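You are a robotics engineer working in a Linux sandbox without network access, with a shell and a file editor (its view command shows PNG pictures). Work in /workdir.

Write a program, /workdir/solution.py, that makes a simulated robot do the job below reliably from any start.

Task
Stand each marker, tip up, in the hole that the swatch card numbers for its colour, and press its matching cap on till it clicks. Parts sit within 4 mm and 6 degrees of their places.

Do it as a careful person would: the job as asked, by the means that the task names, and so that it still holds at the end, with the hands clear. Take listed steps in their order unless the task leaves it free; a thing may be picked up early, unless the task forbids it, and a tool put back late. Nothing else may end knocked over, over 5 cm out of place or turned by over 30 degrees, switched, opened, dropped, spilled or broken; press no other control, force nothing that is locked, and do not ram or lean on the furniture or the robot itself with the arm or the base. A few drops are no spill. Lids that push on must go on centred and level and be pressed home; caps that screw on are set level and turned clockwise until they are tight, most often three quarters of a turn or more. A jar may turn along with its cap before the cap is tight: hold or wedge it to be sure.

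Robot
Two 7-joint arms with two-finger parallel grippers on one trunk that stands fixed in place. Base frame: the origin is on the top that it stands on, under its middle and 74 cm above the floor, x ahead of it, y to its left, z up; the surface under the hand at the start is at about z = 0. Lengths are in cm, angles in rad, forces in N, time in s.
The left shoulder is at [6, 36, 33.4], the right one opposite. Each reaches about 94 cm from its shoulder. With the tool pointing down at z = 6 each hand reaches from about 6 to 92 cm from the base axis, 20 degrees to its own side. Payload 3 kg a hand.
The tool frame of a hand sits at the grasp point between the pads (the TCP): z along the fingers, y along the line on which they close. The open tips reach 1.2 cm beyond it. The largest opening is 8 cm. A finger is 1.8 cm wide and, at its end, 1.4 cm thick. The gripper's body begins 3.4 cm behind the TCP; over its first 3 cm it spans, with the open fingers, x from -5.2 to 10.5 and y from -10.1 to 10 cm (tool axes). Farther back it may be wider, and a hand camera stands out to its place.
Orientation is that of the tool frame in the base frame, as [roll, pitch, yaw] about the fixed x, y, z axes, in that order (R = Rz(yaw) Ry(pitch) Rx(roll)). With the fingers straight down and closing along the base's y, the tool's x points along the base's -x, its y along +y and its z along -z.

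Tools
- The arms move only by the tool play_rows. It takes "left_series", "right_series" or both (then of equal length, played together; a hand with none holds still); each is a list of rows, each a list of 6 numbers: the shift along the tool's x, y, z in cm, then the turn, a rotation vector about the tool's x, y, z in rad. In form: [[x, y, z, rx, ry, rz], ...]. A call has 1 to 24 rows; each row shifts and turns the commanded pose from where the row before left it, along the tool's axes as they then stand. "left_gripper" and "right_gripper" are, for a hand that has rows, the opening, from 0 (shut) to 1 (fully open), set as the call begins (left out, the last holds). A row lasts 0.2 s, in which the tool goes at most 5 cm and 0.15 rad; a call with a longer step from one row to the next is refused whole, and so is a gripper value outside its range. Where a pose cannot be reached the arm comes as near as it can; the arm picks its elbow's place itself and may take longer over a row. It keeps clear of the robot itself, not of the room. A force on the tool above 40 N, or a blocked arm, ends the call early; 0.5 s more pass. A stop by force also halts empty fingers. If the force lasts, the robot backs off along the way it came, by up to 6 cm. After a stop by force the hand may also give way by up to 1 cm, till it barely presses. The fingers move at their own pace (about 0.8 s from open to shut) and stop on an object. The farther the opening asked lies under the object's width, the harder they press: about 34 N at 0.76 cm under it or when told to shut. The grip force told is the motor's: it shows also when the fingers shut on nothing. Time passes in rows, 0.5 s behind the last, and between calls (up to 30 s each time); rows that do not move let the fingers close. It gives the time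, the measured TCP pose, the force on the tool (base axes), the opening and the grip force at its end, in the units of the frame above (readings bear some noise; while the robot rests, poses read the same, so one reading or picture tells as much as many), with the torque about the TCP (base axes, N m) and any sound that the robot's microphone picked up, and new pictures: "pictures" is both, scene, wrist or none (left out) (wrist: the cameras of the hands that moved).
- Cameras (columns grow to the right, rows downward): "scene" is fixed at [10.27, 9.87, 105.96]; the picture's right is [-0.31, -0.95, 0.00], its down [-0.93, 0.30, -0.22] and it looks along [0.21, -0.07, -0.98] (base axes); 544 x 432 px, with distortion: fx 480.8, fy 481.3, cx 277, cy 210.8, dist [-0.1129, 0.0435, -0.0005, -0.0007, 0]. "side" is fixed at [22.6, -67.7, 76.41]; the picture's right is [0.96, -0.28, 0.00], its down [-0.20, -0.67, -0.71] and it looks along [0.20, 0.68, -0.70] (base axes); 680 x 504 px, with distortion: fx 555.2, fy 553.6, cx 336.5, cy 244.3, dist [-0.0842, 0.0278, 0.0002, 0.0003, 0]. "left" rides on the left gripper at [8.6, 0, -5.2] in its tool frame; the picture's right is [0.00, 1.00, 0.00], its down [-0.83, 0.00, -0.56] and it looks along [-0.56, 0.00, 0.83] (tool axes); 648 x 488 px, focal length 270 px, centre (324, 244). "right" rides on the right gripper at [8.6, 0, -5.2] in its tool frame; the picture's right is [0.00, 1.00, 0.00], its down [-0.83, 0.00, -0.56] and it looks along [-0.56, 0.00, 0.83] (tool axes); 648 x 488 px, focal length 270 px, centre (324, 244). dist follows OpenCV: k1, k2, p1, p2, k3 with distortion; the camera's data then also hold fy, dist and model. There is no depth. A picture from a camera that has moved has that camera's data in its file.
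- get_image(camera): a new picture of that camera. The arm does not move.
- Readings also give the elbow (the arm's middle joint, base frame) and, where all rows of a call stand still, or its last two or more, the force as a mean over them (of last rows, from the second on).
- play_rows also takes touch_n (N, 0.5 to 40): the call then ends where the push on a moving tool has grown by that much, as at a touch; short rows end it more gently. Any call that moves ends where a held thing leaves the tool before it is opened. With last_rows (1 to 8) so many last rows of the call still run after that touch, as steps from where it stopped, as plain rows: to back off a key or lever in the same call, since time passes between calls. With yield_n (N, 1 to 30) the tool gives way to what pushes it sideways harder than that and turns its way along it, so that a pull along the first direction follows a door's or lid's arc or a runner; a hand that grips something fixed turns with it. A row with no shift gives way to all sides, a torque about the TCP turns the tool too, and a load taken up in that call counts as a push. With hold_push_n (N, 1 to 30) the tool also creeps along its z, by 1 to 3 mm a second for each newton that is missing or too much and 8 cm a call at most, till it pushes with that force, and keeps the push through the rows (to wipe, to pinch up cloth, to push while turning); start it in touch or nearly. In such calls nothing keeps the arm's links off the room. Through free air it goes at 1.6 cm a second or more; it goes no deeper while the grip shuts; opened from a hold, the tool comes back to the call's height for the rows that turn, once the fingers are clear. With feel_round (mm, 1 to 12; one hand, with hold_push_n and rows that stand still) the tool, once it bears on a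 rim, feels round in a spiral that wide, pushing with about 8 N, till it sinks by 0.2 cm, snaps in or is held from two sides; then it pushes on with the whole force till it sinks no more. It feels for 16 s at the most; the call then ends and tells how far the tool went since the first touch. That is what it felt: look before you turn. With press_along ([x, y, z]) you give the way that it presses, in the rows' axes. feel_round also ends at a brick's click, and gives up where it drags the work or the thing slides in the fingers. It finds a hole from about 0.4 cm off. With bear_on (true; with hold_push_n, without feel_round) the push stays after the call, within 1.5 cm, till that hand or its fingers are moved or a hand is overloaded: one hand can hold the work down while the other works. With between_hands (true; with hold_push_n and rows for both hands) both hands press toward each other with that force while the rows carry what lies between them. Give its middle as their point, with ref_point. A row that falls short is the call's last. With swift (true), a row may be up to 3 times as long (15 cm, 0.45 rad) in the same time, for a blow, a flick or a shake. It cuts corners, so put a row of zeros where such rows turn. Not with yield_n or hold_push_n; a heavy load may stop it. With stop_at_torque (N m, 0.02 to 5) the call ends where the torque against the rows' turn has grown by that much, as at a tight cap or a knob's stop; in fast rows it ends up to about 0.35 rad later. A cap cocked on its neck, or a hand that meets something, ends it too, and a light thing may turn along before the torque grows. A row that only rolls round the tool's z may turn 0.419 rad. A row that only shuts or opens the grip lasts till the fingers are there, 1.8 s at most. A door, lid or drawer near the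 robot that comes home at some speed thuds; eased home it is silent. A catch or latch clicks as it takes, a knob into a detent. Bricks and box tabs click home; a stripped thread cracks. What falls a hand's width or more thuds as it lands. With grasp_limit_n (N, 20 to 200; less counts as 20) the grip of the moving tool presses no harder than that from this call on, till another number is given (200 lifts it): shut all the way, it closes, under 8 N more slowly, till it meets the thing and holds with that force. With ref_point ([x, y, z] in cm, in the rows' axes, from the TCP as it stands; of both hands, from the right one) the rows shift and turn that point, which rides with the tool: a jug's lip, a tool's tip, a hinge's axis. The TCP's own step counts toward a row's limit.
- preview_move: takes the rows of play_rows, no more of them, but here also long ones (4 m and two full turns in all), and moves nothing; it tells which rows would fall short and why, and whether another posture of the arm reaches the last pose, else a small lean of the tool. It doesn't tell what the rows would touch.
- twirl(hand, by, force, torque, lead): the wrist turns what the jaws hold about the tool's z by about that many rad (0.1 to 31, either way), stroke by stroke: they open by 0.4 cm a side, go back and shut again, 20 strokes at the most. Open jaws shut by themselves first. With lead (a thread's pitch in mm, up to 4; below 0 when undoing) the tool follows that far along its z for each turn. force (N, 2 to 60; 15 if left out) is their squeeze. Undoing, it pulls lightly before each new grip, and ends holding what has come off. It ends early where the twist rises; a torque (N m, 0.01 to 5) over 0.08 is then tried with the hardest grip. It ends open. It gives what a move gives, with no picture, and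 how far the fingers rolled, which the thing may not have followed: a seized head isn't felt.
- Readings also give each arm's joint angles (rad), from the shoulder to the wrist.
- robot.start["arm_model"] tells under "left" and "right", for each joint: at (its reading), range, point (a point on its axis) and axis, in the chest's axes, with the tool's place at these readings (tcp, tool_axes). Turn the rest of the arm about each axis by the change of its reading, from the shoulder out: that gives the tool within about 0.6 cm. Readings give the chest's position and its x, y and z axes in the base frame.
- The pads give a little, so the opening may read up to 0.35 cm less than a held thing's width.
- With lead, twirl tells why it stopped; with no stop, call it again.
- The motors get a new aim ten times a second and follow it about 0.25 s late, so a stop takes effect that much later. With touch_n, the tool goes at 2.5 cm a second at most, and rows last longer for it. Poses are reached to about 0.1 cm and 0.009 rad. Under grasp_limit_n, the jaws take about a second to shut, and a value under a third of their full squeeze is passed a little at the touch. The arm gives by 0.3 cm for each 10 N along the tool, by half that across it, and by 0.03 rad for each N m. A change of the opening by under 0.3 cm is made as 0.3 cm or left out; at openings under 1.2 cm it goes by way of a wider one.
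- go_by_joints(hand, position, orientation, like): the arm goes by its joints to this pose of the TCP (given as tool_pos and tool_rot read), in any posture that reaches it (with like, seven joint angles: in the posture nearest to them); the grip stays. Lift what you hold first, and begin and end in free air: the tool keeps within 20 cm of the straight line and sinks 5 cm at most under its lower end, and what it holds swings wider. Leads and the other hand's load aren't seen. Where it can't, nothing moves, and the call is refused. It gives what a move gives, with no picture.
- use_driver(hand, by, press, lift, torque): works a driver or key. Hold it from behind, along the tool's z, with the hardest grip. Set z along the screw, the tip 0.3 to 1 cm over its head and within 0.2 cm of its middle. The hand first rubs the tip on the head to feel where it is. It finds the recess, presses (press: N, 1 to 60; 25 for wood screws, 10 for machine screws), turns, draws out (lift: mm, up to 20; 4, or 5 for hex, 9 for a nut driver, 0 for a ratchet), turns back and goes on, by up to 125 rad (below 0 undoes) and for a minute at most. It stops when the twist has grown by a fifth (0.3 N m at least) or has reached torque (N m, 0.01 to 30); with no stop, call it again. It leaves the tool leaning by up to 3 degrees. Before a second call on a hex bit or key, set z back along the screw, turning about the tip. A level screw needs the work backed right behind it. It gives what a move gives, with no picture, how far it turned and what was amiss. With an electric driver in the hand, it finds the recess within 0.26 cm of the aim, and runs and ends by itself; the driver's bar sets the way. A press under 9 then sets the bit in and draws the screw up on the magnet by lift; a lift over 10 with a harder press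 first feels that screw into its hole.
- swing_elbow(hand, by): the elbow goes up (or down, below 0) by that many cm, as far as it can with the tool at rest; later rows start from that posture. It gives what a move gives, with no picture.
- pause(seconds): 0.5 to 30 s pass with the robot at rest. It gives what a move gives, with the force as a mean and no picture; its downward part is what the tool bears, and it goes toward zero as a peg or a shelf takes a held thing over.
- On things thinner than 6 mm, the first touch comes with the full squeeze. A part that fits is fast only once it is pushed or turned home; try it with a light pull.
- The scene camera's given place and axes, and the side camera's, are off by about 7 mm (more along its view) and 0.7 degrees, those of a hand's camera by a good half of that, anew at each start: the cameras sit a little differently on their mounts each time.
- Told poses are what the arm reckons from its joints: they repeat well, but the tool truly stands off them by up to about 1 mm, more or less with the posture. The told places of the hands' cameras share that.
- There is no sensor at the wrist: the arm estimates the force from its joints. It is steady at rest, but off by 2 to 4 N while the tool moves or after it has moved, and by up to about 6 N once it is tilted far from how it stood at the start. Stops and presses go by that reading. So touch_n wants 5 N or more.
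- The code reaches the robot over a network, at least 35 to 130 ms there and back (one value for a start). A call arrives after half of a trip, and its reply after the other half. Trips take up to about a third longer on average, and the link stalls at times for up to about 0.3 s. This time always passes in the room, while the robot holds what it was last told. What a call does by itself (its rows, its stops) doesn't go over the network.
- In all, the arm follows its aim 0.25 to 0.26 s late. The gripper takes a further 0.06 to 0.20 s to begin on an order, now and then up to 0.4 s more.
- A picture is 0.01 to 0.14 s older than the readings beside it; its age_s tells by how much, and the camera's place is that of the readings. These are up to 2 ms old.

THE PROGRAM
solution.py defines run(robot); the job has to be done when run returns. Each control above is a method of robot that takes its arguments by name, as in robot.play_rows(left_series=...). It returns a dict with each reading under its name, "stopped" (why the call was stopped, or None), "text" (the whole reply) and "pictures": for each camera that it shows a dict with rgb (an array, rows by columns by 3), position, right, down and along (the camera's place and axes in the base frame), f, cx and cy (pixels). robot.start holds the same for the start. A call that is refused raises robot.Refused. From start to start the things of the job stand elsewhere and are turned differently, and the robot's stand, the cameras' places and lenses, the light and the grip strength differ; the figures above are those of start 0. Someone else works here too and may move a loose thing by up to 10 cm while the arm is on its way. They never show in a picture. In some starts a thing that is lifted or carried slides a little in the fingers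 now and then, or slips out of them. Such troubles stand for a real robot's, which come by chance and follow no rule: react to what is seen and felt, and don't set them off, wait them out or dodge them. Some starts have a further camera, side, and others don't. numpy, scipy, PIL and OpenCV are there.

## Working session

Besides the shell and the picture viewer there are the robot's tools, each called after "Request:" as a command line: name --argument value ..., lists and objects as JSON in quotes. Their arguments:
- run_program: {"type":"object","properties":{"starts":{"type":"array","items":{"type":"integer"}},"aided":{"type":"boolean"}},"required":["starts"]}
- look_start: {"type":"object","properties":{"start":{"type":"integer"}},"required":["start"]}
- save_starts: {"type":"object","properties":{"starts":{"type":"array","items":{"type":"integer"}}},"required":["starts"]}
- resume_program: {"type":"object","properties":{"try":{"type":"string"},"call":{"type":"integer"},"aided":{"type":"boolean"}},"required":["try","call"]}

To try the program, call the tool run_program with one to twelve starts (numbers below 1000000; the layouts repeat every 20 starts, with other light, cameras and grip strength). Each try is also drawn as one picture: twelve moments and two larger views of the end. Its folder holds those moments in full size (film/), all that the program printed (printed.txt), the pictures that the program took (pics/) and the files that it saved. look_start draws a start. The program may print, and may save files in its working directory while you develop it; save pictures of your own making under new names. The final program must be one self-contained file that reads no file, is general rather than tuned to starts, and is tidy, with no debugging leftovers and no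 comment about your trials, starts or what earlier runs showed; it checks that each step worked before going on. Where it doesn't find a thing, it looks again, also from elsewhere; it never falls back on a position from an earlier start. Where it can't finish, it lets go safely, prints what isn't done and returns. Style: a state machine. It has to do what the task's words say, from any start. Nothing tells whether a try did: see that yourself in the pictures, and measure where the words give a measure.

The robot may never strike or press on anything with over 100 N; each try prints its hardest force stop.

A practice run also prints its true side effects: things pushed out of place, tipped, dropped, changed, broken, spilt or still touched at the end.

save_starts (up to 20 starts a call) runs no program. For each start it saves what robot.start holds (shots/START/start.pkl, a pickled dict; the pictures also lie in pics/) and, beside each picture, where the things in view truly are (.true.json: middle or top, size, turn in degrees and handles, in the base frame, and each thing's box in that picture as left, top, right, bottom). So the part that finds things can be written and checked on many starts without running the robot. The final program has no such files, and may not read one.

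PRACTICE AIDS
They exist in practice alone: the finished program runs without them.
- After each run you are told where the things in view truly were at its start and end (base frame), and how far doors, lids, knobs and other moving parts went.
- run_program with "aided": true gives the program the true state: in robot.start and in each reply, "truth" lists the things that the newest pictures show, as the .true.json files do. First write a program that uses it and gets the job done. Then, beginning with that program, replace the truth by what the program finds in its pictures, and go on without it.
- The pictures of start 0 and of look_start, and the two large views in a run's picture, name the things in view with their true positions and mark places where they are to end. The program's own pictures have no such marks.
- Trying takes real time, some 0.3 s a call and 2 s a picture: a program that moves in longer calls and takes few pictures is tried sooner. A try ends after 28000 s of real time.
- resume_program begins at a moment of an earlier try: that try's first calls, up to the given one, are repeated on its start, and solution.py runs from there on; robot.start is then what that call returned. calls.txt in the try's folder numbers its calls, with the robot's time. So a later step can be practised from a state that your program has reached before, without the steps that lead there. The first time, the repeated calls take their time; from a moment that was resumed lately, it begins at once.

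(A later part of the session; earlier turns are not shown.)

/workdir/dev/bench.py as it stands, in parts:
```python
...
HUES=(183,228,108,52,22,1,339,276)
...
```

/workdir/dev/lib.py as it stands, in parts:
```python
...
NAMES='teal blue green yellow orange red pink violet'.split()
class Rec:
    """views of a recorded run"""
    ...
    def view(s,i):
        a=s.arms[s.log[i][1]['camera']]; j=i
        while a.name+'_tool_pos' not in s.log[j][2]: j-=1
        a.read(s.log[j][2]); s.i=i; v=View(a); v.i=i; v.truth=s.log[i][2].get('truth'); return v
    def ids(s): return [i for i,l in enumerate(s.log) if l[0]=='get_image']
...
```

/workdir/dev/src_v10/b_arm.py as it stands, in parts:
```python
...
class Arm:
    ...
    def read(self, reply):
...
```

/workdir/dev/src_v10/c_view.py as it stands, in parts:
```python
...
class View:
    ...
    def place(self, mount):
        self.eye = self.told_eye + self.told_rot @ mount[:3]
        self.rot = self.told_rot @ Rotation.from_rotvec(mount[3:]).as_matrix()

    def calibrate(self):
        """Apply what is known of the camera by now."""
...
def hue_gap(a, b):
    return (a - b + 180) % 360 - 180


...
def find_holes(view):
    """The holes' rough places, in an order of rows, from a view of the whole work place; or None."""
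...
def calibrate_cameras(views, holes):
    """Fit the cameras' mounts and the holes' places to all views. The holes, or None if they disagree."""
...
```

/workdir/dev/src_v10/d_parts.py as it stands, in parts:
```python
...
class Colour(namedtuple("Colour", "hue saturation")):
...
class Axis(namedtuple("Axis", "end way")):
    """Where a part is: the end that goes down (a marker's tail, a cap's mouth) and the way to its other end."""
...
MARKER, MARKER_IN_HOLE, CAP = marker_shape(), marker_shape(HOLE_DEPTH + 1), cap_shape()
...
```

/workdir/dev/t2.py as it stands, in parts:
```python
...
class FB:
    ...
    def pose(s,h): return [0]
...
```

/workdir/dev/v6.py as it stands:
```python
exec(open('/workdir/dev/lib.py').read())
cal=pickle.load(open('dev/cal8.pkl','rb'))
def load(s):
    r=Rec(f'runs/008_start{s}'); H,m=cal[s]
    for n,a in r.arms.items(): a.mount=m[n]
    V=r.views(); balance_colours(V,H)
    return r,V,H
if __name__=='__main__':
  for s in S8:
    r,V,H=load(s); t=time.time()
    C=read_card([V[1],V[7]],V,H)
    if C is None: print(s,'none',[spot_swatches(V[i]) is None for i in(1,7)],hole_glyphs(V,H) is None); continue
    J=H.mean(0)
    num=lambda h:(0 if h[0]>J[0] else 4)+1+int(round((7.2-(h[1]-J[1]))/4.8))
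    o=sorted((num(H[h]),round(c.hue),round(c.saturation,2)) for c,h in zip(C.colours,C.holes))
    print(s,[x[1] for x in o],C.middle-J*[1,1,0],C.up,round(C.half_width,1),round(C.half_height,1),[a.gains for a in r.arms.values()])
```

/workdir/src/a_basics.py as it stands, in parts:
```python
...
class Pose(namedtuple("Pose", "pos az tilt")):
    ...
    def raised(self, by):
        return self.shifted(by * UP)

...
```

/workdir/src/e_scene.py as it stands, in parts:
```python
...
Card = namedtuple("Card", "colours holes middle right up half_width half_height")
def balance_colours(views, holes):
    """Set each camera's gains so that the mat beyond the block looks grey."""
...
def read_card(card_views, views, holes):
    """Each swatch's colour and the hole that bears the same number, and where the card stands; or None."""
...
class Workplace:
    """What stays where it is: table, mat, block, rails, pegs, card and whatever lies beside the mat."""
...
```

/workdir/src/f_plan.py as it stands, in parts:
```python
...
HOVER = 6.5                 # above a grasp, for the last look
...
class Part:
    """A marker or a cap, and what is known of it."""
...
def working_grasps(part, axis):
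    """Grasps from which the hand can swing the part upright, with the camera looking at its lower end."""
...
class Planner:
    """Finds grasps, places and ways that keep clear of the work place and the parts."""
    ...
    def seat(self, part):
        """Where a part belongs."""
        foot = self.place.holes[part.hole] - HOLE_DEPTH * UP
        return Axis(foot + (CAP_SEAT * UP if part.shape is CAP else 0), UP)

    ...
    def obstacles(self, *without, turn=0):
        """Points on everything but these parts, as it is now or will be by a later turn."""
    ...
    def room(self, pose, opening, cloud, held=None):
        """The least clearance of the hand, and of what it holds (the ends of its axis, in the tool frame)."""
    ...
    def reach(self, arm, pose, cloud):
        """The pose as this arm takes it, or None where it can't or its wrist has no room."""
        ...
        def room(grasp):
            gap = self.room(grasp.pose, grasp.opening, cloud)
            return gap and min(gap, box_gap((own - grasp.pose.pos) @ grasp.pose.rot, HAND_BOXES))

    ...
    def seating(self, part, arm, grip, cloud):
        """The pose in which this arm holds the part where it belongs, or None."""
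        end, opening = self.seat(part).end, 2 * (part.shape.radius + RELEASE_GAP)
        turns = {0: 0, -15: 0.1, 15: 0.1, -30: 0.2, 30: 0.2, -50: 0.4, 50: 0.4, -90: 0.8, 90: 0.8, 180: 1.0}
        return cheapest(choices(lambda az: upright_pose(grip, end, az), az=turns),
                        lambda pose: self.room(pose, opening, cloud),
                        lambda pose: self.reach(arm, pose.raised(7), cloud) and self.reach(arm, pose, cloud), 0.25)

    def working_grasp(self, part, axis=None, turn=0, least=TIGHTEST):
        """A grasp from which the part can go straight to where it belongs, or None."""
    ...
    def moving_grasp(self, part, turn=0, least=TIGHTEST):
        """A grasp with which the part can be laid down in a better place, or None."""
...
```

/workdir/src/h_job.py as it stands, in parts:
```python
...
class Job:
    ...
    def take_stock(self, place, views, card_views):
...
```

View /workdir/runs/011_start56/film.png

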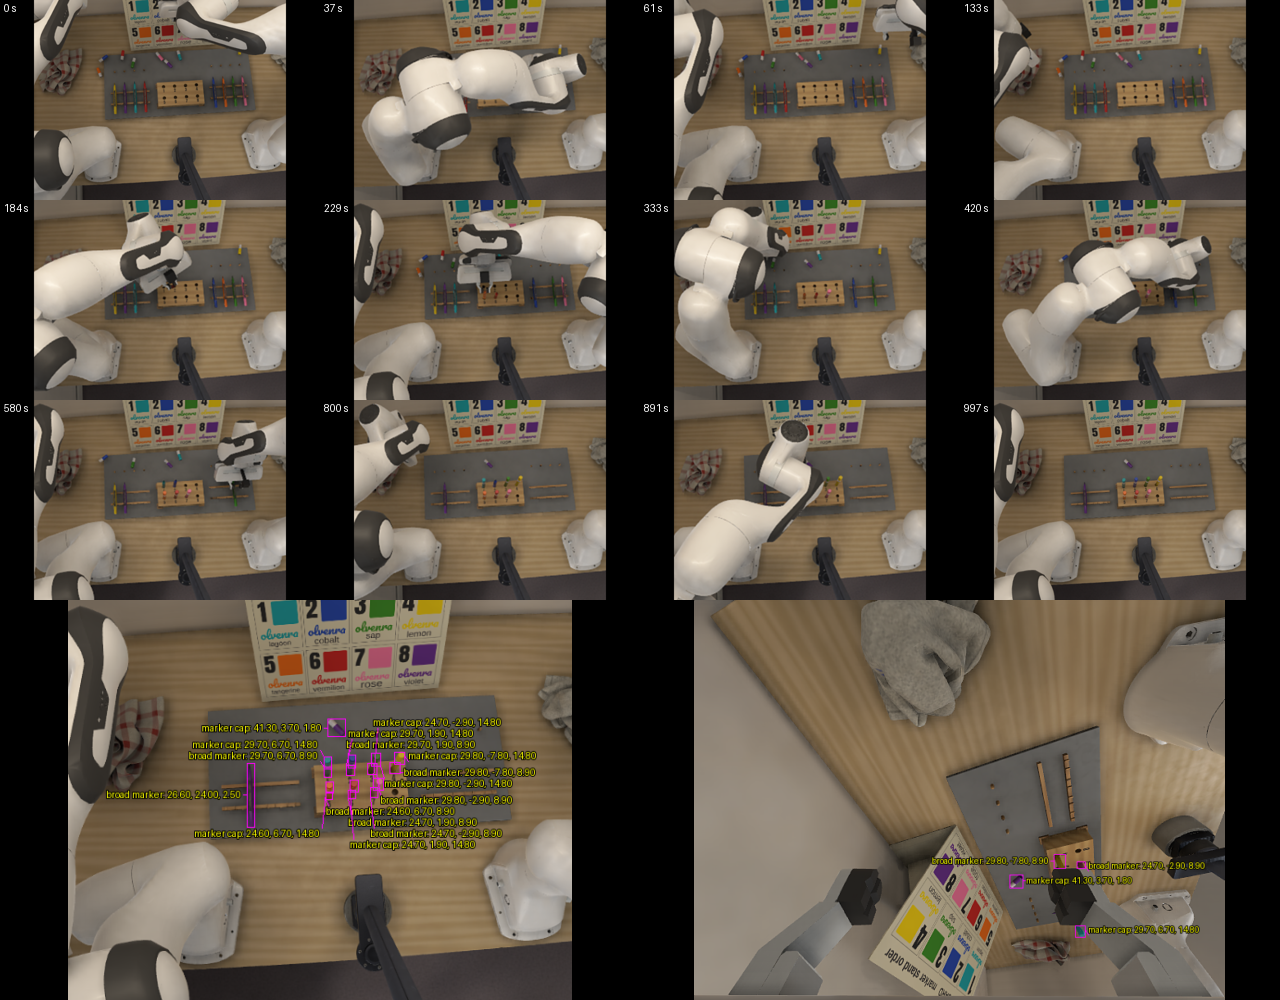

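```bash
cd /workdir; cat dev/rec.py dev/trace.py dev/lib.py dev/odd.py dev/p1.py; sed -n 180,216p runs/011_start56/trace.txt | grep -v fit_ | cut -c1-150
```

```text
# ---- practice only: records every call
import pickle as _pickle, time as _time, traceback as _tb
class _Recorder:
    def __init__(s, robot):
        s._r=robot; s.Refused=robot.Refused; s.start=robot.start; s.log=[('start',{},s._slim(robot.start))]; s.truth=robot.start.get('truth')
    def _slim(s,rep):
        d=dict(rep); d['pictures']={c:{k:v for k,v in p.items() if k!='rgb'} for c,p in rep.get('pictures',{}).items()}
        return d
    def __getattr__(s,name):
        f=getattr(s._r,name)
        def call(**kw):
            try: rep=f(**kw)
            except s.Refused as e:
                s.log.append((name,kw,{'refused':str(e)})); print('REFUSED',name,e); raise
            s.log.append((name,kw,s._slim(rep)))
            if rep.get('truth') is not None: s.truth=rep['truth']
            return rep
        return call
_run=run
def run(robot):
    r=_Recorder(robot); t=_time.time(); c=_time.process_time()
    try: _run(r)
    except Exception: print(_tb.format_exc())
    finally:
        _pickle.dump(r.log,open('log.pkl','wb')); print('calls',len(r.log),'wall',round(_time.time()-t),'cpu',round(_time.process_time()-c))

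# ---- practice only: trace
_T=open('trace.txt','w',buffering=1); _N='teal blue green yellow orange red pink violet'.split(); _H=(183,228,108,52,22,1,339,276); _R=[None]
np.set_printoptions(precision=2,suppress=True,linewidth=250)
def _k(p): return min(range(8),key=lambda i:abs(hue_gap(p.colour.hue,_H[i])))
def _nm(p): return '-' if p is None else p.shape.name[0]+_N[_k(p)]
def _log(*a): print('%4d %5.0f'%(len(_R[0].log)-1,next((l[2]['t'] for l in _R[0].log[::-1] if l[2].get('t') is not None),0)),*a,file=_T)
def _err(p,ax):
    T=[t for t in (_R[0].truth or []) if t['name']==('broad marker' if p.shape is MARKER else 'marker cap')]
    if not T or ax is None: return ''
    c=ax.at(p.shape.length/2); t=min(T,key=lambda t:np.linalg.norm(c-t['centre']))
    return 'err %s tilt %.0f/%s'%(c-t['centre'],np.degrees(np.arccos(abs(ax.way[2]))),t.get('tilt'))
def _F(p): return '(%.1f,%.1f,%.1f az%.0f t%.0f)'%(*p.pos,p.az,p.tilt)
def _wrap_state(name):
    f=getattr(Job,name)
    def g(s):
        _R[0]=s.arms[0].robot; _R[0].job=s; c=_time.process_time()
        try: r=f(s)
        except (Interrupted,_R[0].Refused):
            _log(name.upper(),_nm(s.part),'INTERRUPTED',[(a.stopped,_F(a.pose),a.width) for a in s.arms],_tb.format_exc().split('\n')[-6].strip()); raise
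        x=''
        if name=='choose' and r is State.APPROACH: x='%s %s open %.1f st %.1f %s'%(s.arm.name,_F(s.grasp.pose),s.grasp.opening,-s.grasp.grip.end@s.grasp.grip.way,'RELAY' if s.relay else '')
        if name in('pick','stand','press','carry','lay_down','tamp'): x='w %.2f %s'%(s.arm.width,'click' if s.part.clicked else '')
        if name=='search': x='sure %s flat %s at %s %s'%(s.part.sure,s.part.flat,s.part.axis and s.part.axis.at(s.part.shape.length/2),_err(s.part,s.part.axis))
        if name=='survey' and s.planner: x='unsure %s worst %s'%([_nm(p) for p in s.markers+s.caps if not p.sure],s.place.middle)
        _log(name.upper(),_nm(s.part),'->',r.name,x,'cpu %.0f'%(_time.process_time()-c)); return r
    setattr(Job,name,g)
for _s in State:
    if _s is not State.DONE: _wrap_state(_s.name.lower())
def _wrap_fit(name):
    f=globals()[name]
    def g(part,view,*a,**k):
        r=f(part,view,*a,**k); ax=r[0]
        if name=='fit_held':
            d=ax.end-a[0].end; ax=ax.from_frame(view.tool_pos,view.tool_rot); x='dend %s dang %.1f'%(d,np.degrees(np.linalg.norm(r[0].way-a[0].way)))
        elif name=='fit_resting': x='moved %s like %.2f'%(ax.at(3.)-part.axis.at(3.),likeness(view,part.shape,part.colour,*ax)[0])
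        else: x='end %s top %s'%(ax.end,ax.at(part.shape.length))
        _log('   ',name,_nm(part),'sup %.2f'%r[1],x,_err(part,ax)); return r
    globals()[name]=g
for _n in('fit_resting','fit_held','fit_standing'): _wrap_fit(_n)
_feel=Arm.feel
def _f2(s,pose,force=6.0,step=0.5):
    r=_feel(s,pose,force,step); _log('    feel',force,'touch' if r else 'free','left',s.pos-pose.pos,'F',s.force,'click' if s.clicked and force>6 else '',s.stopped if s.stopped and 'as much as was asked' not in str(s.stopped) else ''); return r
Arm.feel=_f2

_play=Arm.play
def _p2(s,poses,**o):
    r=_play(s,poses,**o)
    if not r and 'touch_n' not in o: _log('    PLAY FAILED',s.name,s.stopped,_F(poses[-1]),'at',_F(s.pose),'F',s.force,'w',s.width)
    return r
Arm.play=_p2
import glob,pickle,sys,os,time
import numpy as np, cv2
np.set_printoptions(precision=2,suppress=True,linewidth=200)
for _f in sorted(glob.glob('/workdir/src/[a-z]_*.py')): exec(compile(open(_f).read(),_f,'exec'))
sys.path.insert(0,'/workdir/dev'); from mont import mont
NAMES='teal blue green yellow orange red pink violet'.split()
class Rec:
    """views of a recorded run"""
    def __init__(s,d):
        s.d=d; s.log=pickle.load(open(d+'/log.pkl','rb')); s.start=s.log[0][2]
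        s.arms={n:Arm(s,n) for n in('left','right')}
    def file(s,i):
        fs=sorted((f for f in glob.glob(s.d+'/pics/*.png') if not os.path.basename(f).startswith('000_')),key=lambda f:int(os.path.basename(f).split('_')[0]))
        return fs[s.ids().index(i)]
    def get_image(s,camera):
        p=dict(s.log[s.i][2]['pictures'][camera]); p['rgb']=cv2.imread(s.file(s.i))[...,::-1].copy()
        return {'pictures':{camera:p}}
    def view(s,i):
        a=s.arms[s.log[i][1]['camera']]; j=i
        while a.name+'_tool_pos' not in s.log[j][2]: j-=1
        a.read(s.log[j][2]); s.i=i; v=View(a); v.i=i; v.truth=s.log[i][2].get('truth'); return v
    def ids(s): return [i for i,l in enumerate(s.log) if l[0]=='get_image']
    def views(s): return [s.view(i) for i in s.ids()]
def bgr(a): return np.clip(a[...,::-1],0,255).astype(np.uint8).copy()
S8=[1,3,5,7,8,10,12,13,14,16,17,19]
# prints the irregular lines of traces
import sys,re,pickle,collections
for d in sys.argv[1:]:
    L=open(d+'/trace.txt').read().split('\n'); print('==',d,collections.Counter(l.split()[2] for l in L if len(l.split())>2 and l.split()[2].isupper()))
    prev=''
    for i,l in enumerate(L):
        w=l.split()
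        if len(w)<3: continue
        odd=any(k in l for k in('INTERRUPTED','FAILED','SEARCH','TAMP','RECOVER','stopped','unsure','REVIEW')) or re.search(r'(STAND|PRESS|CARRY) \w+ -> LAY|APPROACH \w+ -> CHOOSE',l)
        m=re.search(r'sup ([\d.]+)',l)
        if m and float(m[1])<0.55: odd=True
        m=re.search(r'dend \[(.*?)\] dang ([\d.]+)',l)
        if m and (float(m[2])>3.5 or max(abs(float(x)) for x in m[1].split())>0.35): odd=True
        m=re.search(r'tilt (\d+)/(\d+)',l)
        if m and abs(int(m[1])-min(int(m[2]),180-int(m[2])))>3: odd=True
        if 'feel 6.0 touch' in l and 'feel 6' in L[i+1] : odd=True
        if 'feel 33' in l: odd=True
        if odd: print(l[:200])
exec(open('/workdir/dev/v6.py').read().split("if __name__")[0])
import json,copy
def tru(t,shape):
    w=direction(t['yaw']+(90. if shape is CAP else -90.)); return Axis(np.array(t['centre'])-w*shape.length/2,w)
def world(s):
    r,V,H=load(s); C=read_card([V[1],V[7]],V,H); W=Workplace(V,H,C)
    order=[min(range(8),key=lambda i:abs(hue_gap(C.colours[i].hue,h))) for h in (183,228,108,52,22,1,339,276)]
    M=[Part(MARKER,C.colours[i],C.holes[i]) for i in order]; K=[Part(CAP,m.colour,m.hole,m) for m in M]
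    for p,t,n in zip(M+K,r.start['truth'],NAMES*2): p.axis=tru(t,p.shape); p.name=n
    W.map_fixtures(V,np.concatenate([p.points() for p in M+K]))
    return r,V,W,M,K
if __name__=='__main__':
  ims=[]
  for s in S8[:6]:
    t=time.time(); r,V,W,M,K=world(s); print(s,W.block-W.middle@W.axes.T,len(W.points),time.time()-t)
    g=W.level(2,0.1); im=bgr(V[0].colours(g)*0.7)
    for p in W.points:
        a,b=((p-g[0,0])@W.axes.T/0.1).astype(int); cv2.circle(im,(b,a),1,(0,int(min(255,p[2]*45)),int(255-min(255,p[2]*45))),-1)
    ims.append(im[100:])
  mont(ims,'dev/m1.png',2,0.8)
 392   746 APPROACH cyellow -> PICK  cpu 0
 394   750     feel 6.0 free left [ 0.    0.01 -0.05] F [-0.3  0.5  1.5]  
 396   752 PICK cyellow -> CARRY w 1.30  cpu 0
 399   758 CARRY cyellow -> PRESS w 1.30  cpu 0
 403   763     feel 6.0 free left [ 0.12 -0.01 -0.02] F [-2.2  0.7  2. ]  
 404   764     feel 6.0 free left [ 0.03 -0.04  0.03] F [-2.   1.5  1.3]  
 405   767     feel 20 touch left [0.03 0.06 1.52] F [-0.5  0.1  3.7] click 
 407   769 PRESS cyellow -> CONFIRM w 2.38 click cpu 0
 408   769 CONFIRM cyellow -> CHOOSE  cpu 0
 408   769 CHOOSE cblue -> APPROACH left (45.1,34.5,2.7 az108 t-10) open 3.2 st 1.2 RELAY cpu 9
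 414   790 APPROACH cblue -> PICK  cpu 0
 416   794     feel 6.0 free left [ 0.05 -0.04 -0.06] F [ 1.  -0.4  0. ]  
 418   797 PICK cblue -> LAY_DOWN w 1.26  cpu 0
 424   810     feel 6.0 touch left [-0.13  0.03  0.15] F [1.3 0.9 0.2]  
 426   813 LAY_DOWN cblue -> CHOOSE w 2.27  cpu 2
 426   813 CHOOSE cblue -> APPROACH right (35.7,-22.0,2.7 az180 t38) open 2.5 st 3.3  cpu 8
 436   840 APPROACH cblue -> PICK  cpu 0
 438   844     feel 6.0 free left [0.02 0.07 0.  ] F [-3.2  0.2  1.7]  
 440   846 PICK cblue -> CARRY w 1.30  cpu 0
 444   856 CARRY cblue -> PRESS w 1.30  cpu 0
 448   861     feel 6.0 free left [ 0.   -0.01 -0.03] F [-1.3  2.   1.7]  
 449   862     feel 6.0 free left [ 0.01 -0.03 -0.04] F [-1.8  1.5  1.8]  
 450   865     feel 20 touch left [0.09 0.09 1.54] F [-2.6  0.   4.1] click 
 452   868 PRESS cblue -> CONFIRM w 2.38 click cpu 0
 453   868 CONFIRM cblue -> CHOOSE  cpu 0
 453   868 CHOOSE mviolet -> REVIEW  cpu 8
```

```bash
cd /workdir; export OMP_NUM_THREADS=1; cat > dev/q1.py <<'E'
exec(open('/workdir/dev/bench.py').read())
def job_of(name):
    r=Rec('runs/'+name); ids=r.ids(); f=f'dev/job_{name}.pkl'
    j=Job(r); r.arms={a.name:a for a in j.arms}
    V=[r.view(i) for i in ids[:13]]; cards=[V[1],V[7]]; V=[v for v in V if v not in cards]
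    H=calibrate_cameras(V,find_holes(V[0])); balance_colours(V,H)
    for v in cards: v.calibrate()
    if os.path.exists(f):
        d,pp=pickle.load(open(f,'rb')); W=Workplace.__new__(Workplace); W.__dict__.update(d); W.card=Card([Colour(*c) for c in W.card[0]],*W.card[1:]); j.place=W
        j.markers=[Part(MARKER,c,h) for c,h in zip(W.card.colours,W.card.holes)]; j.caps=[Part(CAP,m.colour,m.hole,m) for m in j.markers]
        for p,(a,s,fl) in zip(j.markers+j.caps,pp): p.axis,p.sure,p.flat=a and Axis(*a),s,fl
        j.planner=Planner(W,j.arms,j.markers+j.caps)
    else:
        j.take_stock(Workplace(V,H,read_card(cards,V,H)),V,cards)
        d=dict(j.place.__dict__); d['card']=([tuple(c) for c in d['card'].colours],*tuple(d['card'])[1:])
        pickle.dump((d,[(p.axis and tuple(p.axis),p.sure,p.flat) for p in j.markers+j.caps]),open(f,'wb'))
    j.by={}
    for p in j.markers+j.caps:
        p.name=NAMES[min(range(8),key=lambda i:abs(hue_gap(p.colour.hue,HUES[i])))]; j.by[p.shape.name[0]+p.name]=p
    return r,j
if __name__=='__main__':
    r,j=job_of('011_start56'); P=j.planner; p=j.by['mviolet']; print(p.axis,P.seat(p),[a.elbow_limit for a in j.arms],j.place.mat,j.place.middle)
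    print(P.working_grasp(p)); print(P.moving_grasp(p))
    for cost,g in islice(working_grasps(p,p.axis),0,400,8):
        a=j.arms[0]; cl=P.obstacles(p)
        print('%.2f'%cost,g.pose.pos,g.pose.tilt,'room %.2f'%P.room(g.pose,g.opening,cl),[bool(P.reach(a,g.pose.raised(z),cl)) for z in (0,HOVER,16)],P.seating(p,a,g.grip,cl))
E
python3 dev/q1.py
```

```text
Axis(end=array([19.48, 24.09,  2.49]), way=array([ 1., -0., -0.])) Axis(end=array([24.67, -7.67,  1.67]), way=array([0., 0., 1.])) [np.float64(51.4823880790304), np.float64(52.26761192096961)] [[ 17.91 -34.27]
 [ 47.41  33.48]] [27.16 -0.48  5.27]
Grasp(arm=<__main__.Arm object at 0x7f28b6f67610>, pose=Pose(pos=array([27.88, 24.07,  3.51]), az=179.884587887804, tilt=np.float64(40.00873288676682)), opening=np.float64(2.8), grip=Axis(end=array([ 5.78, -0.  ,  6.18]), way=array([-0.77, -0.  , -0.64])), width=1.24)
None
0.00 [27.88 24.07  3.09] 40.00873288676682 room 0.30 [True, True, True] Pose(pos=array([25.27, -7.67, 10.07]), az=0, tilt=np.float64(-49.99999999999999))
0.25 [28.88 24.07  3.29] 40.00873288676682 room 0.00 [True, True, True] Pose(pos=array([25.47, -7.67, 11.07]), az=0, tilt=np.float64(-49.99999999999999))
0.35 [27.88 24.07  3.29] 40.00873288676682 room 0.42 [True, True, True] Pose(pos=array([25.47, -7.67, 10.07]), az=0, tilt=np.float64(-49.99999999999999))
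0.40 [29.78 24.07  3.28] 45.00873288676682 room 0.00 [True, True, True] Pose(pos=array([25.46, -7.67, 11.97]), az=0, tilt=np.float64(-45.0))
0.45 [29.78 24.07  3.09] 40.00873288676682 room 0.00 [True, True, True] Pose(pos=array([25.27, -7.67, 11.97]), az=0, tilt=np.float64(-49.99999999999999))
0.50 [26.88 24.08  3.08] 45.00873288676682 room 0.51 [True, True, True] Pose(pos=array([25.26, -7.67,  9.07]), az=0, tilt=np.float64(-45.0))
0.55 [28.88 24.07  3.09] 33.00873288676682 room 0.00 [True, True, True] Pose(pos=array([25.27, -7.67, 11.07]), az=0, tilt=np.float64(-57.00000000000001))
0.60 [29.78 24.07  3.09] 33.00873288676682 room 0.00 [True, True, True] Pose(pos=array([25.27, -7.67, 11.97]), az=0, tilt=np.float64(-57.00000000000001))
0.65 [28.88 24.07  3.29] 33.00873288676682 room 0.00 [True, True, True] Pose(pos=array([25.47, -7.67, 11.07]), az=0, tilt=np.float64(-57.00000000000001))
0.70 [27.88 24.07  3.51] 33.00873288676682 room 0.44 [True, True, True] Pose(pos=array([25.69, -7.67, 10.07]), az=0, tilt=np.float64(-57.00000000000001))
0.75 [30.18 24.07  3.28] 45.00873288676682 room 0.08 [True, True, True] Pose(pos=array([25.46, -7.67, 12.37]), az=0, tilt=np.float64(-45.0))
0.80 [28.88 24.07  3.07] 26.008732886766822 room 0.00 [True, True, True] Pose(pos=array([25.24, -7.67, 11.07]), az=0, tilt=np.float64(-64.0))
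0.85 [26.88 24.08  3.28] 45.00873288676682 room 0.74 [True, True, True] Pose(pos=array([25.46, -7.67,  9.07]), az=0, tilt=np.float64(-45.0))
0.95 [30.18 24.07  3.5 ] 45.00873288676682 room 0.24 [True, True, True] Pose(pos=array([25.68, -7.67, 12.37]), az=0, tilt=np.float64(-45.0))
1.05 [26.88 24.08  3.07] 26.008732886766822 room 0.88 [True, True, True] None
```

```bash
cd /workdir; python3 dev/odd.py runs/011_start{21,27,29,31,32,34} | cut -c1-170
```

```text
== runs/011_start21 Counter({'CHOOSE': 34, 'APPROACH': 28, 'PICK': 27, 'CARRY': 18, 'CONFIRM': 16, 'LAY_DOWN': 9, 'STAND': 8, 'PRESS': 8, 'SEARCH': 5, 'PLAY': 3, 'RECOVER
  57    75 SURVEY - -> CHOOSE unsure ['mred', 'mblue'] worst [27.23 -0.44  5.31] cpu 43
  57    75 CHOOSE mred -> SEARCH  cpu 0
  68   123 SEARCH mred -> CHOOSE sure True flat True at [26.7  15.03  2.53] err [0.1  0.03 0.03] tilt 90/90 cpu 4
  68   123 CHOOSE mblue -> SEARCH  cpu 0
  81   148 SEARCH mblue -> CHOOSE sure True flat True at [ 26.71 -16.     2.53] err [ 0.11 -0.    0.03] tilt 90/90 cpu 2
 250   458     PLAY FAILED right stopped in row 5 (right hand): the held thing left the tool; the commanded pose is now the measured one (39.4,-1.4,6.8 az140 t10) at (41.
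 250   458 LAY_DOWN cpink INTERRUPTED [(None, '(40.0,46.0,36.0 az110 t0)', 2.3), ('stopped in row 5 (right hand): the held thing left the tool; the commanded pose is now 
 252   462 RECOVER cpink -> CHOOSE  cpu 0
 252   462 CHOOSE cpink -> SEARCH  cpu 0
 257   467 SEARCH cpink -> CHOOSE sure True flat True at [39.56  1.15  1.81] err [0.06 0.05 0.01] tilt 90/90 cpu 1
 290   530     feel 6.0 touch left [ 0.01 -0.03  2.13] F [1.4 0.7 2.6]  
 293   534     feel 6.0 touch left [-0.    0.03  0.83] F [1.1 0.4 4.2]  
 296   538     feel 6.0 touch left [-0.01 -0.05  0.84] F [1.4 0.9 3.4]  
 299   542     feel 6.0 touch left [0.04 0.04 0.83] F [ 0.9 -0.2  3. ]  
 302   545     feel 6.0 touch left [-0.04 -0.01  0.82] F [2.2 0.9 3.9]  
 330   589 APPROACH cred -> CHOOSE  cpu 0
 469   837     PLAY FAILED right stopped in row 3 (right hand): the held thing left the tool; the commanded pose is now the measured one (38.2,-4.1,25.3 az179 t38) at (38
 469   837 CARRY cgreen INTERRUPTED [(None, '(40.0,46.0,36.0 az110 t0)', 2.23), ('stopped in row 3 (right hand): the held thing left the tool; the commanded pose is now t
 471   840 RECOVER cgreen -> CHOOSE  cpu 0
 471   840 CHOOSE cgreen -> SEARCH  cpu 0
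 476   846 SEARCH cgreen -> CHOOSE sure True flat True at [37.17 -4.4   1.81] err [-0.03 -0.    0.01] tilt 90/90 cpu 1
 528   942     fit_held cyellow sup 0.71 dend [-0.46  0.06  0.63] dang 11.4 err [-0.24  0.09 -0.03] tilt 11/0
 532   947     feel 6.0 touch left [-0.06 -0.07  2.18] F [0.2 0.6 3.1]  
 535   951     feel 6.0 touch left [ 0.02 -0.03  0.88] F [1.4 0.9 2.8]  
 538   954     feel 6.0 touch left [-0.    0.03  0.9 ] F [1.8 0.7 3.7]  
 573  1018     PLAY FAILED right stopped in row 6 (right hand): the held thing left the tool; the commanded pose is now the measured one (32.0,3.6,25.3 az329 t-36) at (36
 573  1018 CARRY cteal INTERRUPTED [(None, '(40.0,46.0,36.0 az110 t0)', 2.41), ('stopped in row 6 (right hand): the held thing left the tool; the commanded pose is now th
 574  1020 RECOVER cteal -> CHOOSE  cpu 0
 574  1020 CHOOSE cteal -> SEARCH  cpu 0
 579  1026 SEARCH cteal -> CHOOSE sure True flat True at [36.19 -8.3   1.81] err [-0.01  0.    0.01] tilt 90/90 cpu 1
 658  1170 CHOOSE cblue -> REVIEW  cpu 0
 664  1183 REVIEW cblue -> DONE  cpu 0
== runs/011_start27 Counter({'CHOOSE': 23, 'APPROACH': 20, 'PICK': 19, 'CARRY': 16, 'CONFIRM': 16, 'STAND': 8, 'PRESS': 8, 'SEARCH': 3, 'LAY_DOWN': 3, 'SURVEY': 1, 'REVIE
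  50    67 SURVEY - -> CHOOSE unsure ['mred', 'mblue', 'cviolet'] worst [ 32.17 -10.48   5.31] cpu 45
  50    67 CHOOSE mred -> SEARCH  cpu 0
  60   113 SEARCH mred -> CHOOSE sure True flat True at [31.6   5.09  2.53] err [0.   0.09 0.03] tilt 90/90 cpu 4
  60   113 CHOOSE mblue -> SEARCH  cpu 0
  73   135 SEARCH mblue -> CHOOSE sure True flat True at [ 31.68 -25.94   2.53] err [-0.02  0.06  0.03] tilt 90/90 cpu 3
 200   367     feel 6.0 touch left [-0.02 -0.01  0.83] F [-2.4  1.5  0. ]  
 223   405     fit_held corange sup 0.95 dend [ 0.01 -0.01  0.19] dang 4.8 err [ 0.07  0.04 -0.07] tilt 4/0
 287   510     feel 6.0 touch left [0.04 0.07 0.85] F [-1.6 -2.5 -0.3]  
 469   832     fit_resting cyellow sup 0.20 moved [-2.55  0.79  0.  ] like 0.00 err [-5.    4.38  0.72] tilt 73/90
 469   832 APPROACH cyellow -> SEARCH  cpu 0
 474   840 SEARCH cyellow -> CHOOSE sure True flat True at [ 56.54 -47.34   0.71] err [0.04 0.06 0.01] tilt 90/90 cpu 1
 493   870 CHOOSE cyellow -> REVIEW  cpu 0
 499   881 REVIEW cyellow -> DONE  cpu 0
== runs/011_start29 Counter({'CHOOSE': 31, 'APPROACH': 26, 'PICK': 24, 'CARRY': 16, 'CONFIRM': 16, 'LAY_DOWN': 8, 'STAND': 8, 'PRESS': 8, 'SEARCH': 5, 'PLAY': 2, 'RECOVER
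  57    78 SURVEY - -> CHOOSE unsure ['mred', 'mblue', 'cpink'] worst [27.24 -0.47  5.29] cpu 43
  57    78 CHOOSE mred -> SEARCH  cpu 0
  67   126 SEARCH mred -> CHOOSE sure True flat True at [26.76 15.11  2.51] err [0.16 0.11 0.01] tilt 90/90 cpu 4
  67   126 CHOOSE mblue -> SEARCH  cpu 0
  80   150 SEARCH mblue -> CHOOSE sure True flat True at [ 26.73 -15.98   2.51] err [0.13 0.02 0.01] tilt 90/90 cpu 3
  89   174     PLAY FAILED right stopped in row 5 (right hand): the held thing left the tool; the commanded pose is now the measured one (38.0,5.2,10.9 az225 t42) at (43.
  89   174 LAY_DOWN cteal INTERRUPTED [(None, '(40.0,46.0,36.0 az110 t0)', 8.01), ('stopped in row 5 (right hand): the held thing left the tool; the commanded pose is now
  91   177 RECOVER cteal -> CHOOSE  cpu 0
  91   177 CHOOSE cteal -> SEARCH  cpu 0
 102   197 SEARCH cteal -> CHOOSE sure True flat True at [43.49  6.05  1.79] err [ 0.09  0.05 -0.01] tilt 90/90 cpu 2
 298   560 APPROACH cred -> CHOOSE  cpu 0
 353   662     fit_held mblue sup 0.68 dend [-0.13 -0.03  0.64] dang 2.9 err [ 0.06  0.05 -0.04] tilt 3/3
 355   664     fit_held mblue sup 0.65 dend [-0.18 -0.02  0.71] dang 3.5 err [ 0.08  0.04 -0.05] tilt 0/0
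 437   821     fit_resting cteal sup 0.05 moved [ 0.05  0.47 -0.  ] like 0.00 err [ 3.85 -4.73 -0.01] tilt 90/90
 437   821 APPROACH cteal -> SEARCH  cpu 0
 448   842 SEARCH cteal -> CHOOSE sure True flat True at [38.3  13.15  1.79] err [ 0.1   0.15 -0.01] tilt 90/90 cpu 1
 561  1061     PLAY FAILED left stopped in row 11 (left hand): the held thing left the tool; the commanded pose is now the measured one (34.8,22.3,6.7 az90 t15) at (35.0,
 561  1061 LAY_DOWN cgreen INTERRUPTED [('stopped in row 11 (left hand): the held thing left the tool; the commanded pose is now the measured one', '(35.0,22.3,6.6 az92 t
 562  1062 RECOVER cgreen -> CHOOSE  cpu 0
 562  1062 CHOOSE cgreen -> SEARCH  cpu 0
 567  1069 SEARCH cgreen -> CHOOSE sure True flat True at [34.29 21.44  1.79] err [ 0.09  0.14 -0.01] tilt 90/90 cpu 0
 596  1123     fit_standing mgreen sup 0.48 end [29.74 -2.87  1.64] top [29.73 -2.95 15.94] err [-0.07 -0.01 -0.11] tilt 0/0
 603  1134 CHOOSE cgreen -> REVIEW  cpu 0
 609  1147 REVIEW cgreen -> DONE  cpu 0
== runs/011_start31 Counter({'CHOOSE': 27, 'APPROACH': 22, 'PICK': 22, 'CARRY': 17, 'CONFIRM': 16, 'STAND': 8, 'PRESS': 8, 'SEARCH': 5, 'LAY_DOWN': 4, 'SURVEY': 1, 'PLAY'
  50    68 SURVEY - -> CHOOSE unsure ['mred', 'mblue', 'cviolet'] worst [32.16 -0.53  5.31] cpu 45
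  50    68 CHOOSE mred -> SEARCH  cpu 0
  59   114 SEARCH mred -> CHOOSE sure True flat True at [31.6  14.93  2.53] err [-0.   -0.07  0.03] tilt 90/90 cpu 3
  59   114 CHOOSE mblue -> SEARCH  cpu 0
  71   137 SEARCH mblue -> CHOOSE sure True flat True at [ 31.68 -15.98   2.53] err [0.08 0.02 0.03] tilt 90/90 cpu 3
  71   137 CHOOSE cviolet -> SEARCH  cpu 0
  82   157 SEARCH cviolet -> CHOOSE sure True flat True at [47.07  0.47  1.81] err [-0.13 -0.03  0.01] tilt 90/90 cpu 1
 132   254     fit_held morange sup 0.88 dend [-0.07 -0.17  0.36] dang 1.6 err [-0.12  0.02 -0.03] tilt 1/1
 199   377     PLAY FAILED left stopped in row 16 (left hand): the held thing left the tool; the commanded pose is now the measured one (34.0,-6.0,24.8 az39 t-47) at (38.
 199   377 CARRY cviolet INTERRUPTED [('stopped in row 16 (left hand): the held thing left the tool; the commanded pose is now the measured one', '(38.9,-3.7,24.8 az95 t-
 200   378 RECOVER cviolet -> CHOOSE  cpu 0
 200   378 CHOOSE cviolet -> SEARCH  cpu 0
 211   397 SEARCH cviolet -> CHOOSE sure True flat True at [40.67 -8.53  1.81] err [-0.03 -0.03  0.01] tilt 90/90 cpu 1
 228   429     feel 6.0 touch left [-0.05  0.01  0.77] F [ 1.  -0.1  1.9]  
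 373   676     fit_standing mgreen sup 0.52 end [34.67 -2.92  1.72] top [34.59 -2.94 16.02] err [ 0.03 -0.03 -0.03] tilt 0/0
 405   734     feel 6.0 touch left [-0.03 -0.01  1.37] F [-1.5  0.   0.7]  stopped in row 9 (left hand): the arm was blocked (forearm on something outside); the commanded
 407   736 PICK cteal -> SEARCH w 5.81  cpu 0
 419   757 SEARCH cteal -> CHOOSE sure True flat True at [ 50.27 -10.84   1.81] err [-0.03  0.06  0.01] tilt 90/90 cpu 1
 563  1022 CHOOSE cyellow -> REVIEW  cpu 0
 568  1032 REVIEW cyellow -> DONE  cpu 0
== runs/011_start32 Counter({'CHOOSE': 25, 'APPROACH': 22, 'PICK': 20, 'CARRY': 16, 'CONFIRM': 16, 'STAND': 8, 'PRESS': 8, 'LAY_DOWN': 4, 'SEARCH': 2, 'SURVEY': 1, 'REVIE
  55    72 SURVEY - -> CHOOSE unsure ['mred', 'mblue', 'cred', 'cgreen'] worst [32.21  4.52  5.27] cpu 44
  55    72 CHOOSE mred -> SEARCH  cpu 0
  63   116 SEARCH mred -> CHOOSE sure True flat True at [31.69 19.99  2.49] err [ 0.09 -0.01 -0.01] tilt 90/90 cpu 3
  63   116 CHOOSE mblue -> SEARCH  cpu 0
  75   138 SEARCH mblue -> CHOOSE sure True flat True at [ 31.71 -10.96   2.49] err [ 0.11  0.04 -0.01] tilt 90/90 cpu 2
 237   428 APPROACH cviolet -> CHOOSE  cpu 0
 250   450     fit_standing mviolet sup 0.54 end [29.72 -2.69  1.7 ] top [29.67 -2.61 16.  ] err [-0.01  0.05 -0.05] tilt 0/0
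 252   454     feel 6.0 touch left [ 0.03 -0.04  0.92] F [-1.1  2.3  0.2]  
 414   762 APPROACH cyellow -> CHOOSE  cpu 0
 467   871     fit_standing mgreen sup 0.53 end [34.71  2.14  1.8 ] top [34.64  2.05 16.1 ] err [0.07 0.09 0.05] tilt 0/0
 517   950 CHOOSE cblue -> REVIEW  cpu 0
 522   961 REVIEW cblue -> DONE  cpu 0
== runs/011_start34 Counter({'CHOOSE': 26, 'APPROACH': 23, 'PICK': 23, 'CARRY': 18, 'CONFIRM': 18, 'PRESS': 10, 'STAND': 8, 'LAY_DOWN': 5, 'SEARCH': 4, 'SURVEY': 1, 'REVI
  54    69 SURVEY - -> CHOOSE unsure ['mred', 'mblue'] worst [27.22 -0.49  5.29] cpu 45
  54    69 CHOOSE mred -> SEARCH  cpu 0
  64   116 SEARCH mred -> CHOOSE sure True flat True at [26.72 14.99  2.51] err [ 0.12 -0.01  0.01] tilt 90/90 cpu 4
  64   116 CHOOSE mblue -> SEARCH  cpu 0
  77   140 SEARCH mblue -> CHOOSE sure True flat True at [ 26.67 -15.95   2.51] err [-0.03  0.05  0.01] tilt 90/90 cpu 4
 215   390     fit_held cviolet sup 0.77 dend [ 0.55 -0.03 -0.45] dang 8.6 err [ 0.34 -0.   -0.32] tilt 9/1
 217   393     feel 6.0 touch left [ 0.04 -0.05  0.69] F [0.  0.6 2.3]  
 220   397     feel 6.0 touch left [-0.    0.06  0.69] F [-0.6 -1.8  0.9]  
 226   406     feel 33 free left [ 0.05 -0.02  0.01] F [-0.9 -0.9  0.2]  
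 229   410     fit_held cviolet sup 0.83 dend [ 0.34 -0.01 -0.12] dang 3.9 err [ 0.09  0.04 -0.24] tilt 4/8
 229   410     fit_standing mviolet sup 0.87 end [24.72 -7.69  1.6 ] top [24.75 -7.65 15.9 ] err [-0.47  0.03 -0.15] tilt 0/5
 234   420     feel 33 touch left [0.04 0.04 1.37] F [ 0.4 -1.5  3. ]  
 237   424     fit_standing cviolet sup 0.06 end [24.72 -7.41 12.77] top [24.72 -7.26 17.37] err [  0.02 -14.04   0.27] tilt 2/0
 242   434     fit_standing cviolet sup 0.15 end [24.44 -7.41 12.1 ] top [24.28 -7.26 16.69] err [ -0.34 -14.04  -0.4 ] tilt 3/0
 244   437     fit_standing cviolet sup 0.10 end [24.78 -7.78 11.54] top [24.8  -7.83 16.14] err [  0.09 -14.51  -0.96] tilt 1/0
 247   441     fit_standing cviolet sup 0.09 end [24.5  -7.32 12.17] top [24.39 -7.12 16.76] err [ -0.26 -13.92  -0.33] tilt 3/0
 247   441 CONFIRM cviolet -> SEARCH  cpu 0
 269   483 SEARCH cviolet -> CHOOSE sure True flat True at [11.39 -7.62  0.69] err [-0.01  0.08 -0.01] tilt 90/90 cpu 16
 284   510     fit_standing mviolet sup 0.66 end [24.72 -7.69  1.7 ] top [24.74 -7.65 16.  ] err [-0.47  0.03 -0.05] tilt 0/5
 289   520     feel 33 touch left [-0.08  0.1   1.45] F [-1.9 -0.3  3. ]  
 292   524     fit_standing cviolet sup 0.14 end [24.71 -7.37 12.98] top [24.7  -7.2  17.58] err [  0.   -13.99   0.48] tilt 2/0
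 298   536     fit_standing cviolet sup 0.18 end [24.94 -7.84 11.83] top [25.06 -7.94 16.43] err [  0.3  -14.59  -0.67] tilt 2/0
 300   539     fit_standing cviolet sup 0.13 end [24.72 -7.72 12.26] top [24.73 -7.74 16.86] err [  0.02 -14.43  -0.24] tilt 0/0
 303   542     fit_standing cviolet sup 0.15 end [24.88 -7.93 12.35] top [24.97 -8.07 16.95] err [  0.23 -14.7   -0.15] tilt 2/0
 303   542 CONFIRM cviolet -> SEARCH  cpu 0
 326   588 SEARCH cviolet -> CHOOSE sure True flat True at [ 13.35 -11.21   0.69] err [ 0.05 -0.01 -0.01] tilt 90/90 cpu 16
 531   941     fit_standing mgreen sup 0.54 end [29.71 -2.89  1.71] top [29.75 -2.84 16.01] err [-0.07  0.04 -0.04] tilt 0/0
 672  1184 CHOOSE cteal -> REVIEW  cpu 0
 678  1196 REVIEW cteal -> DONE  cpu 0
```

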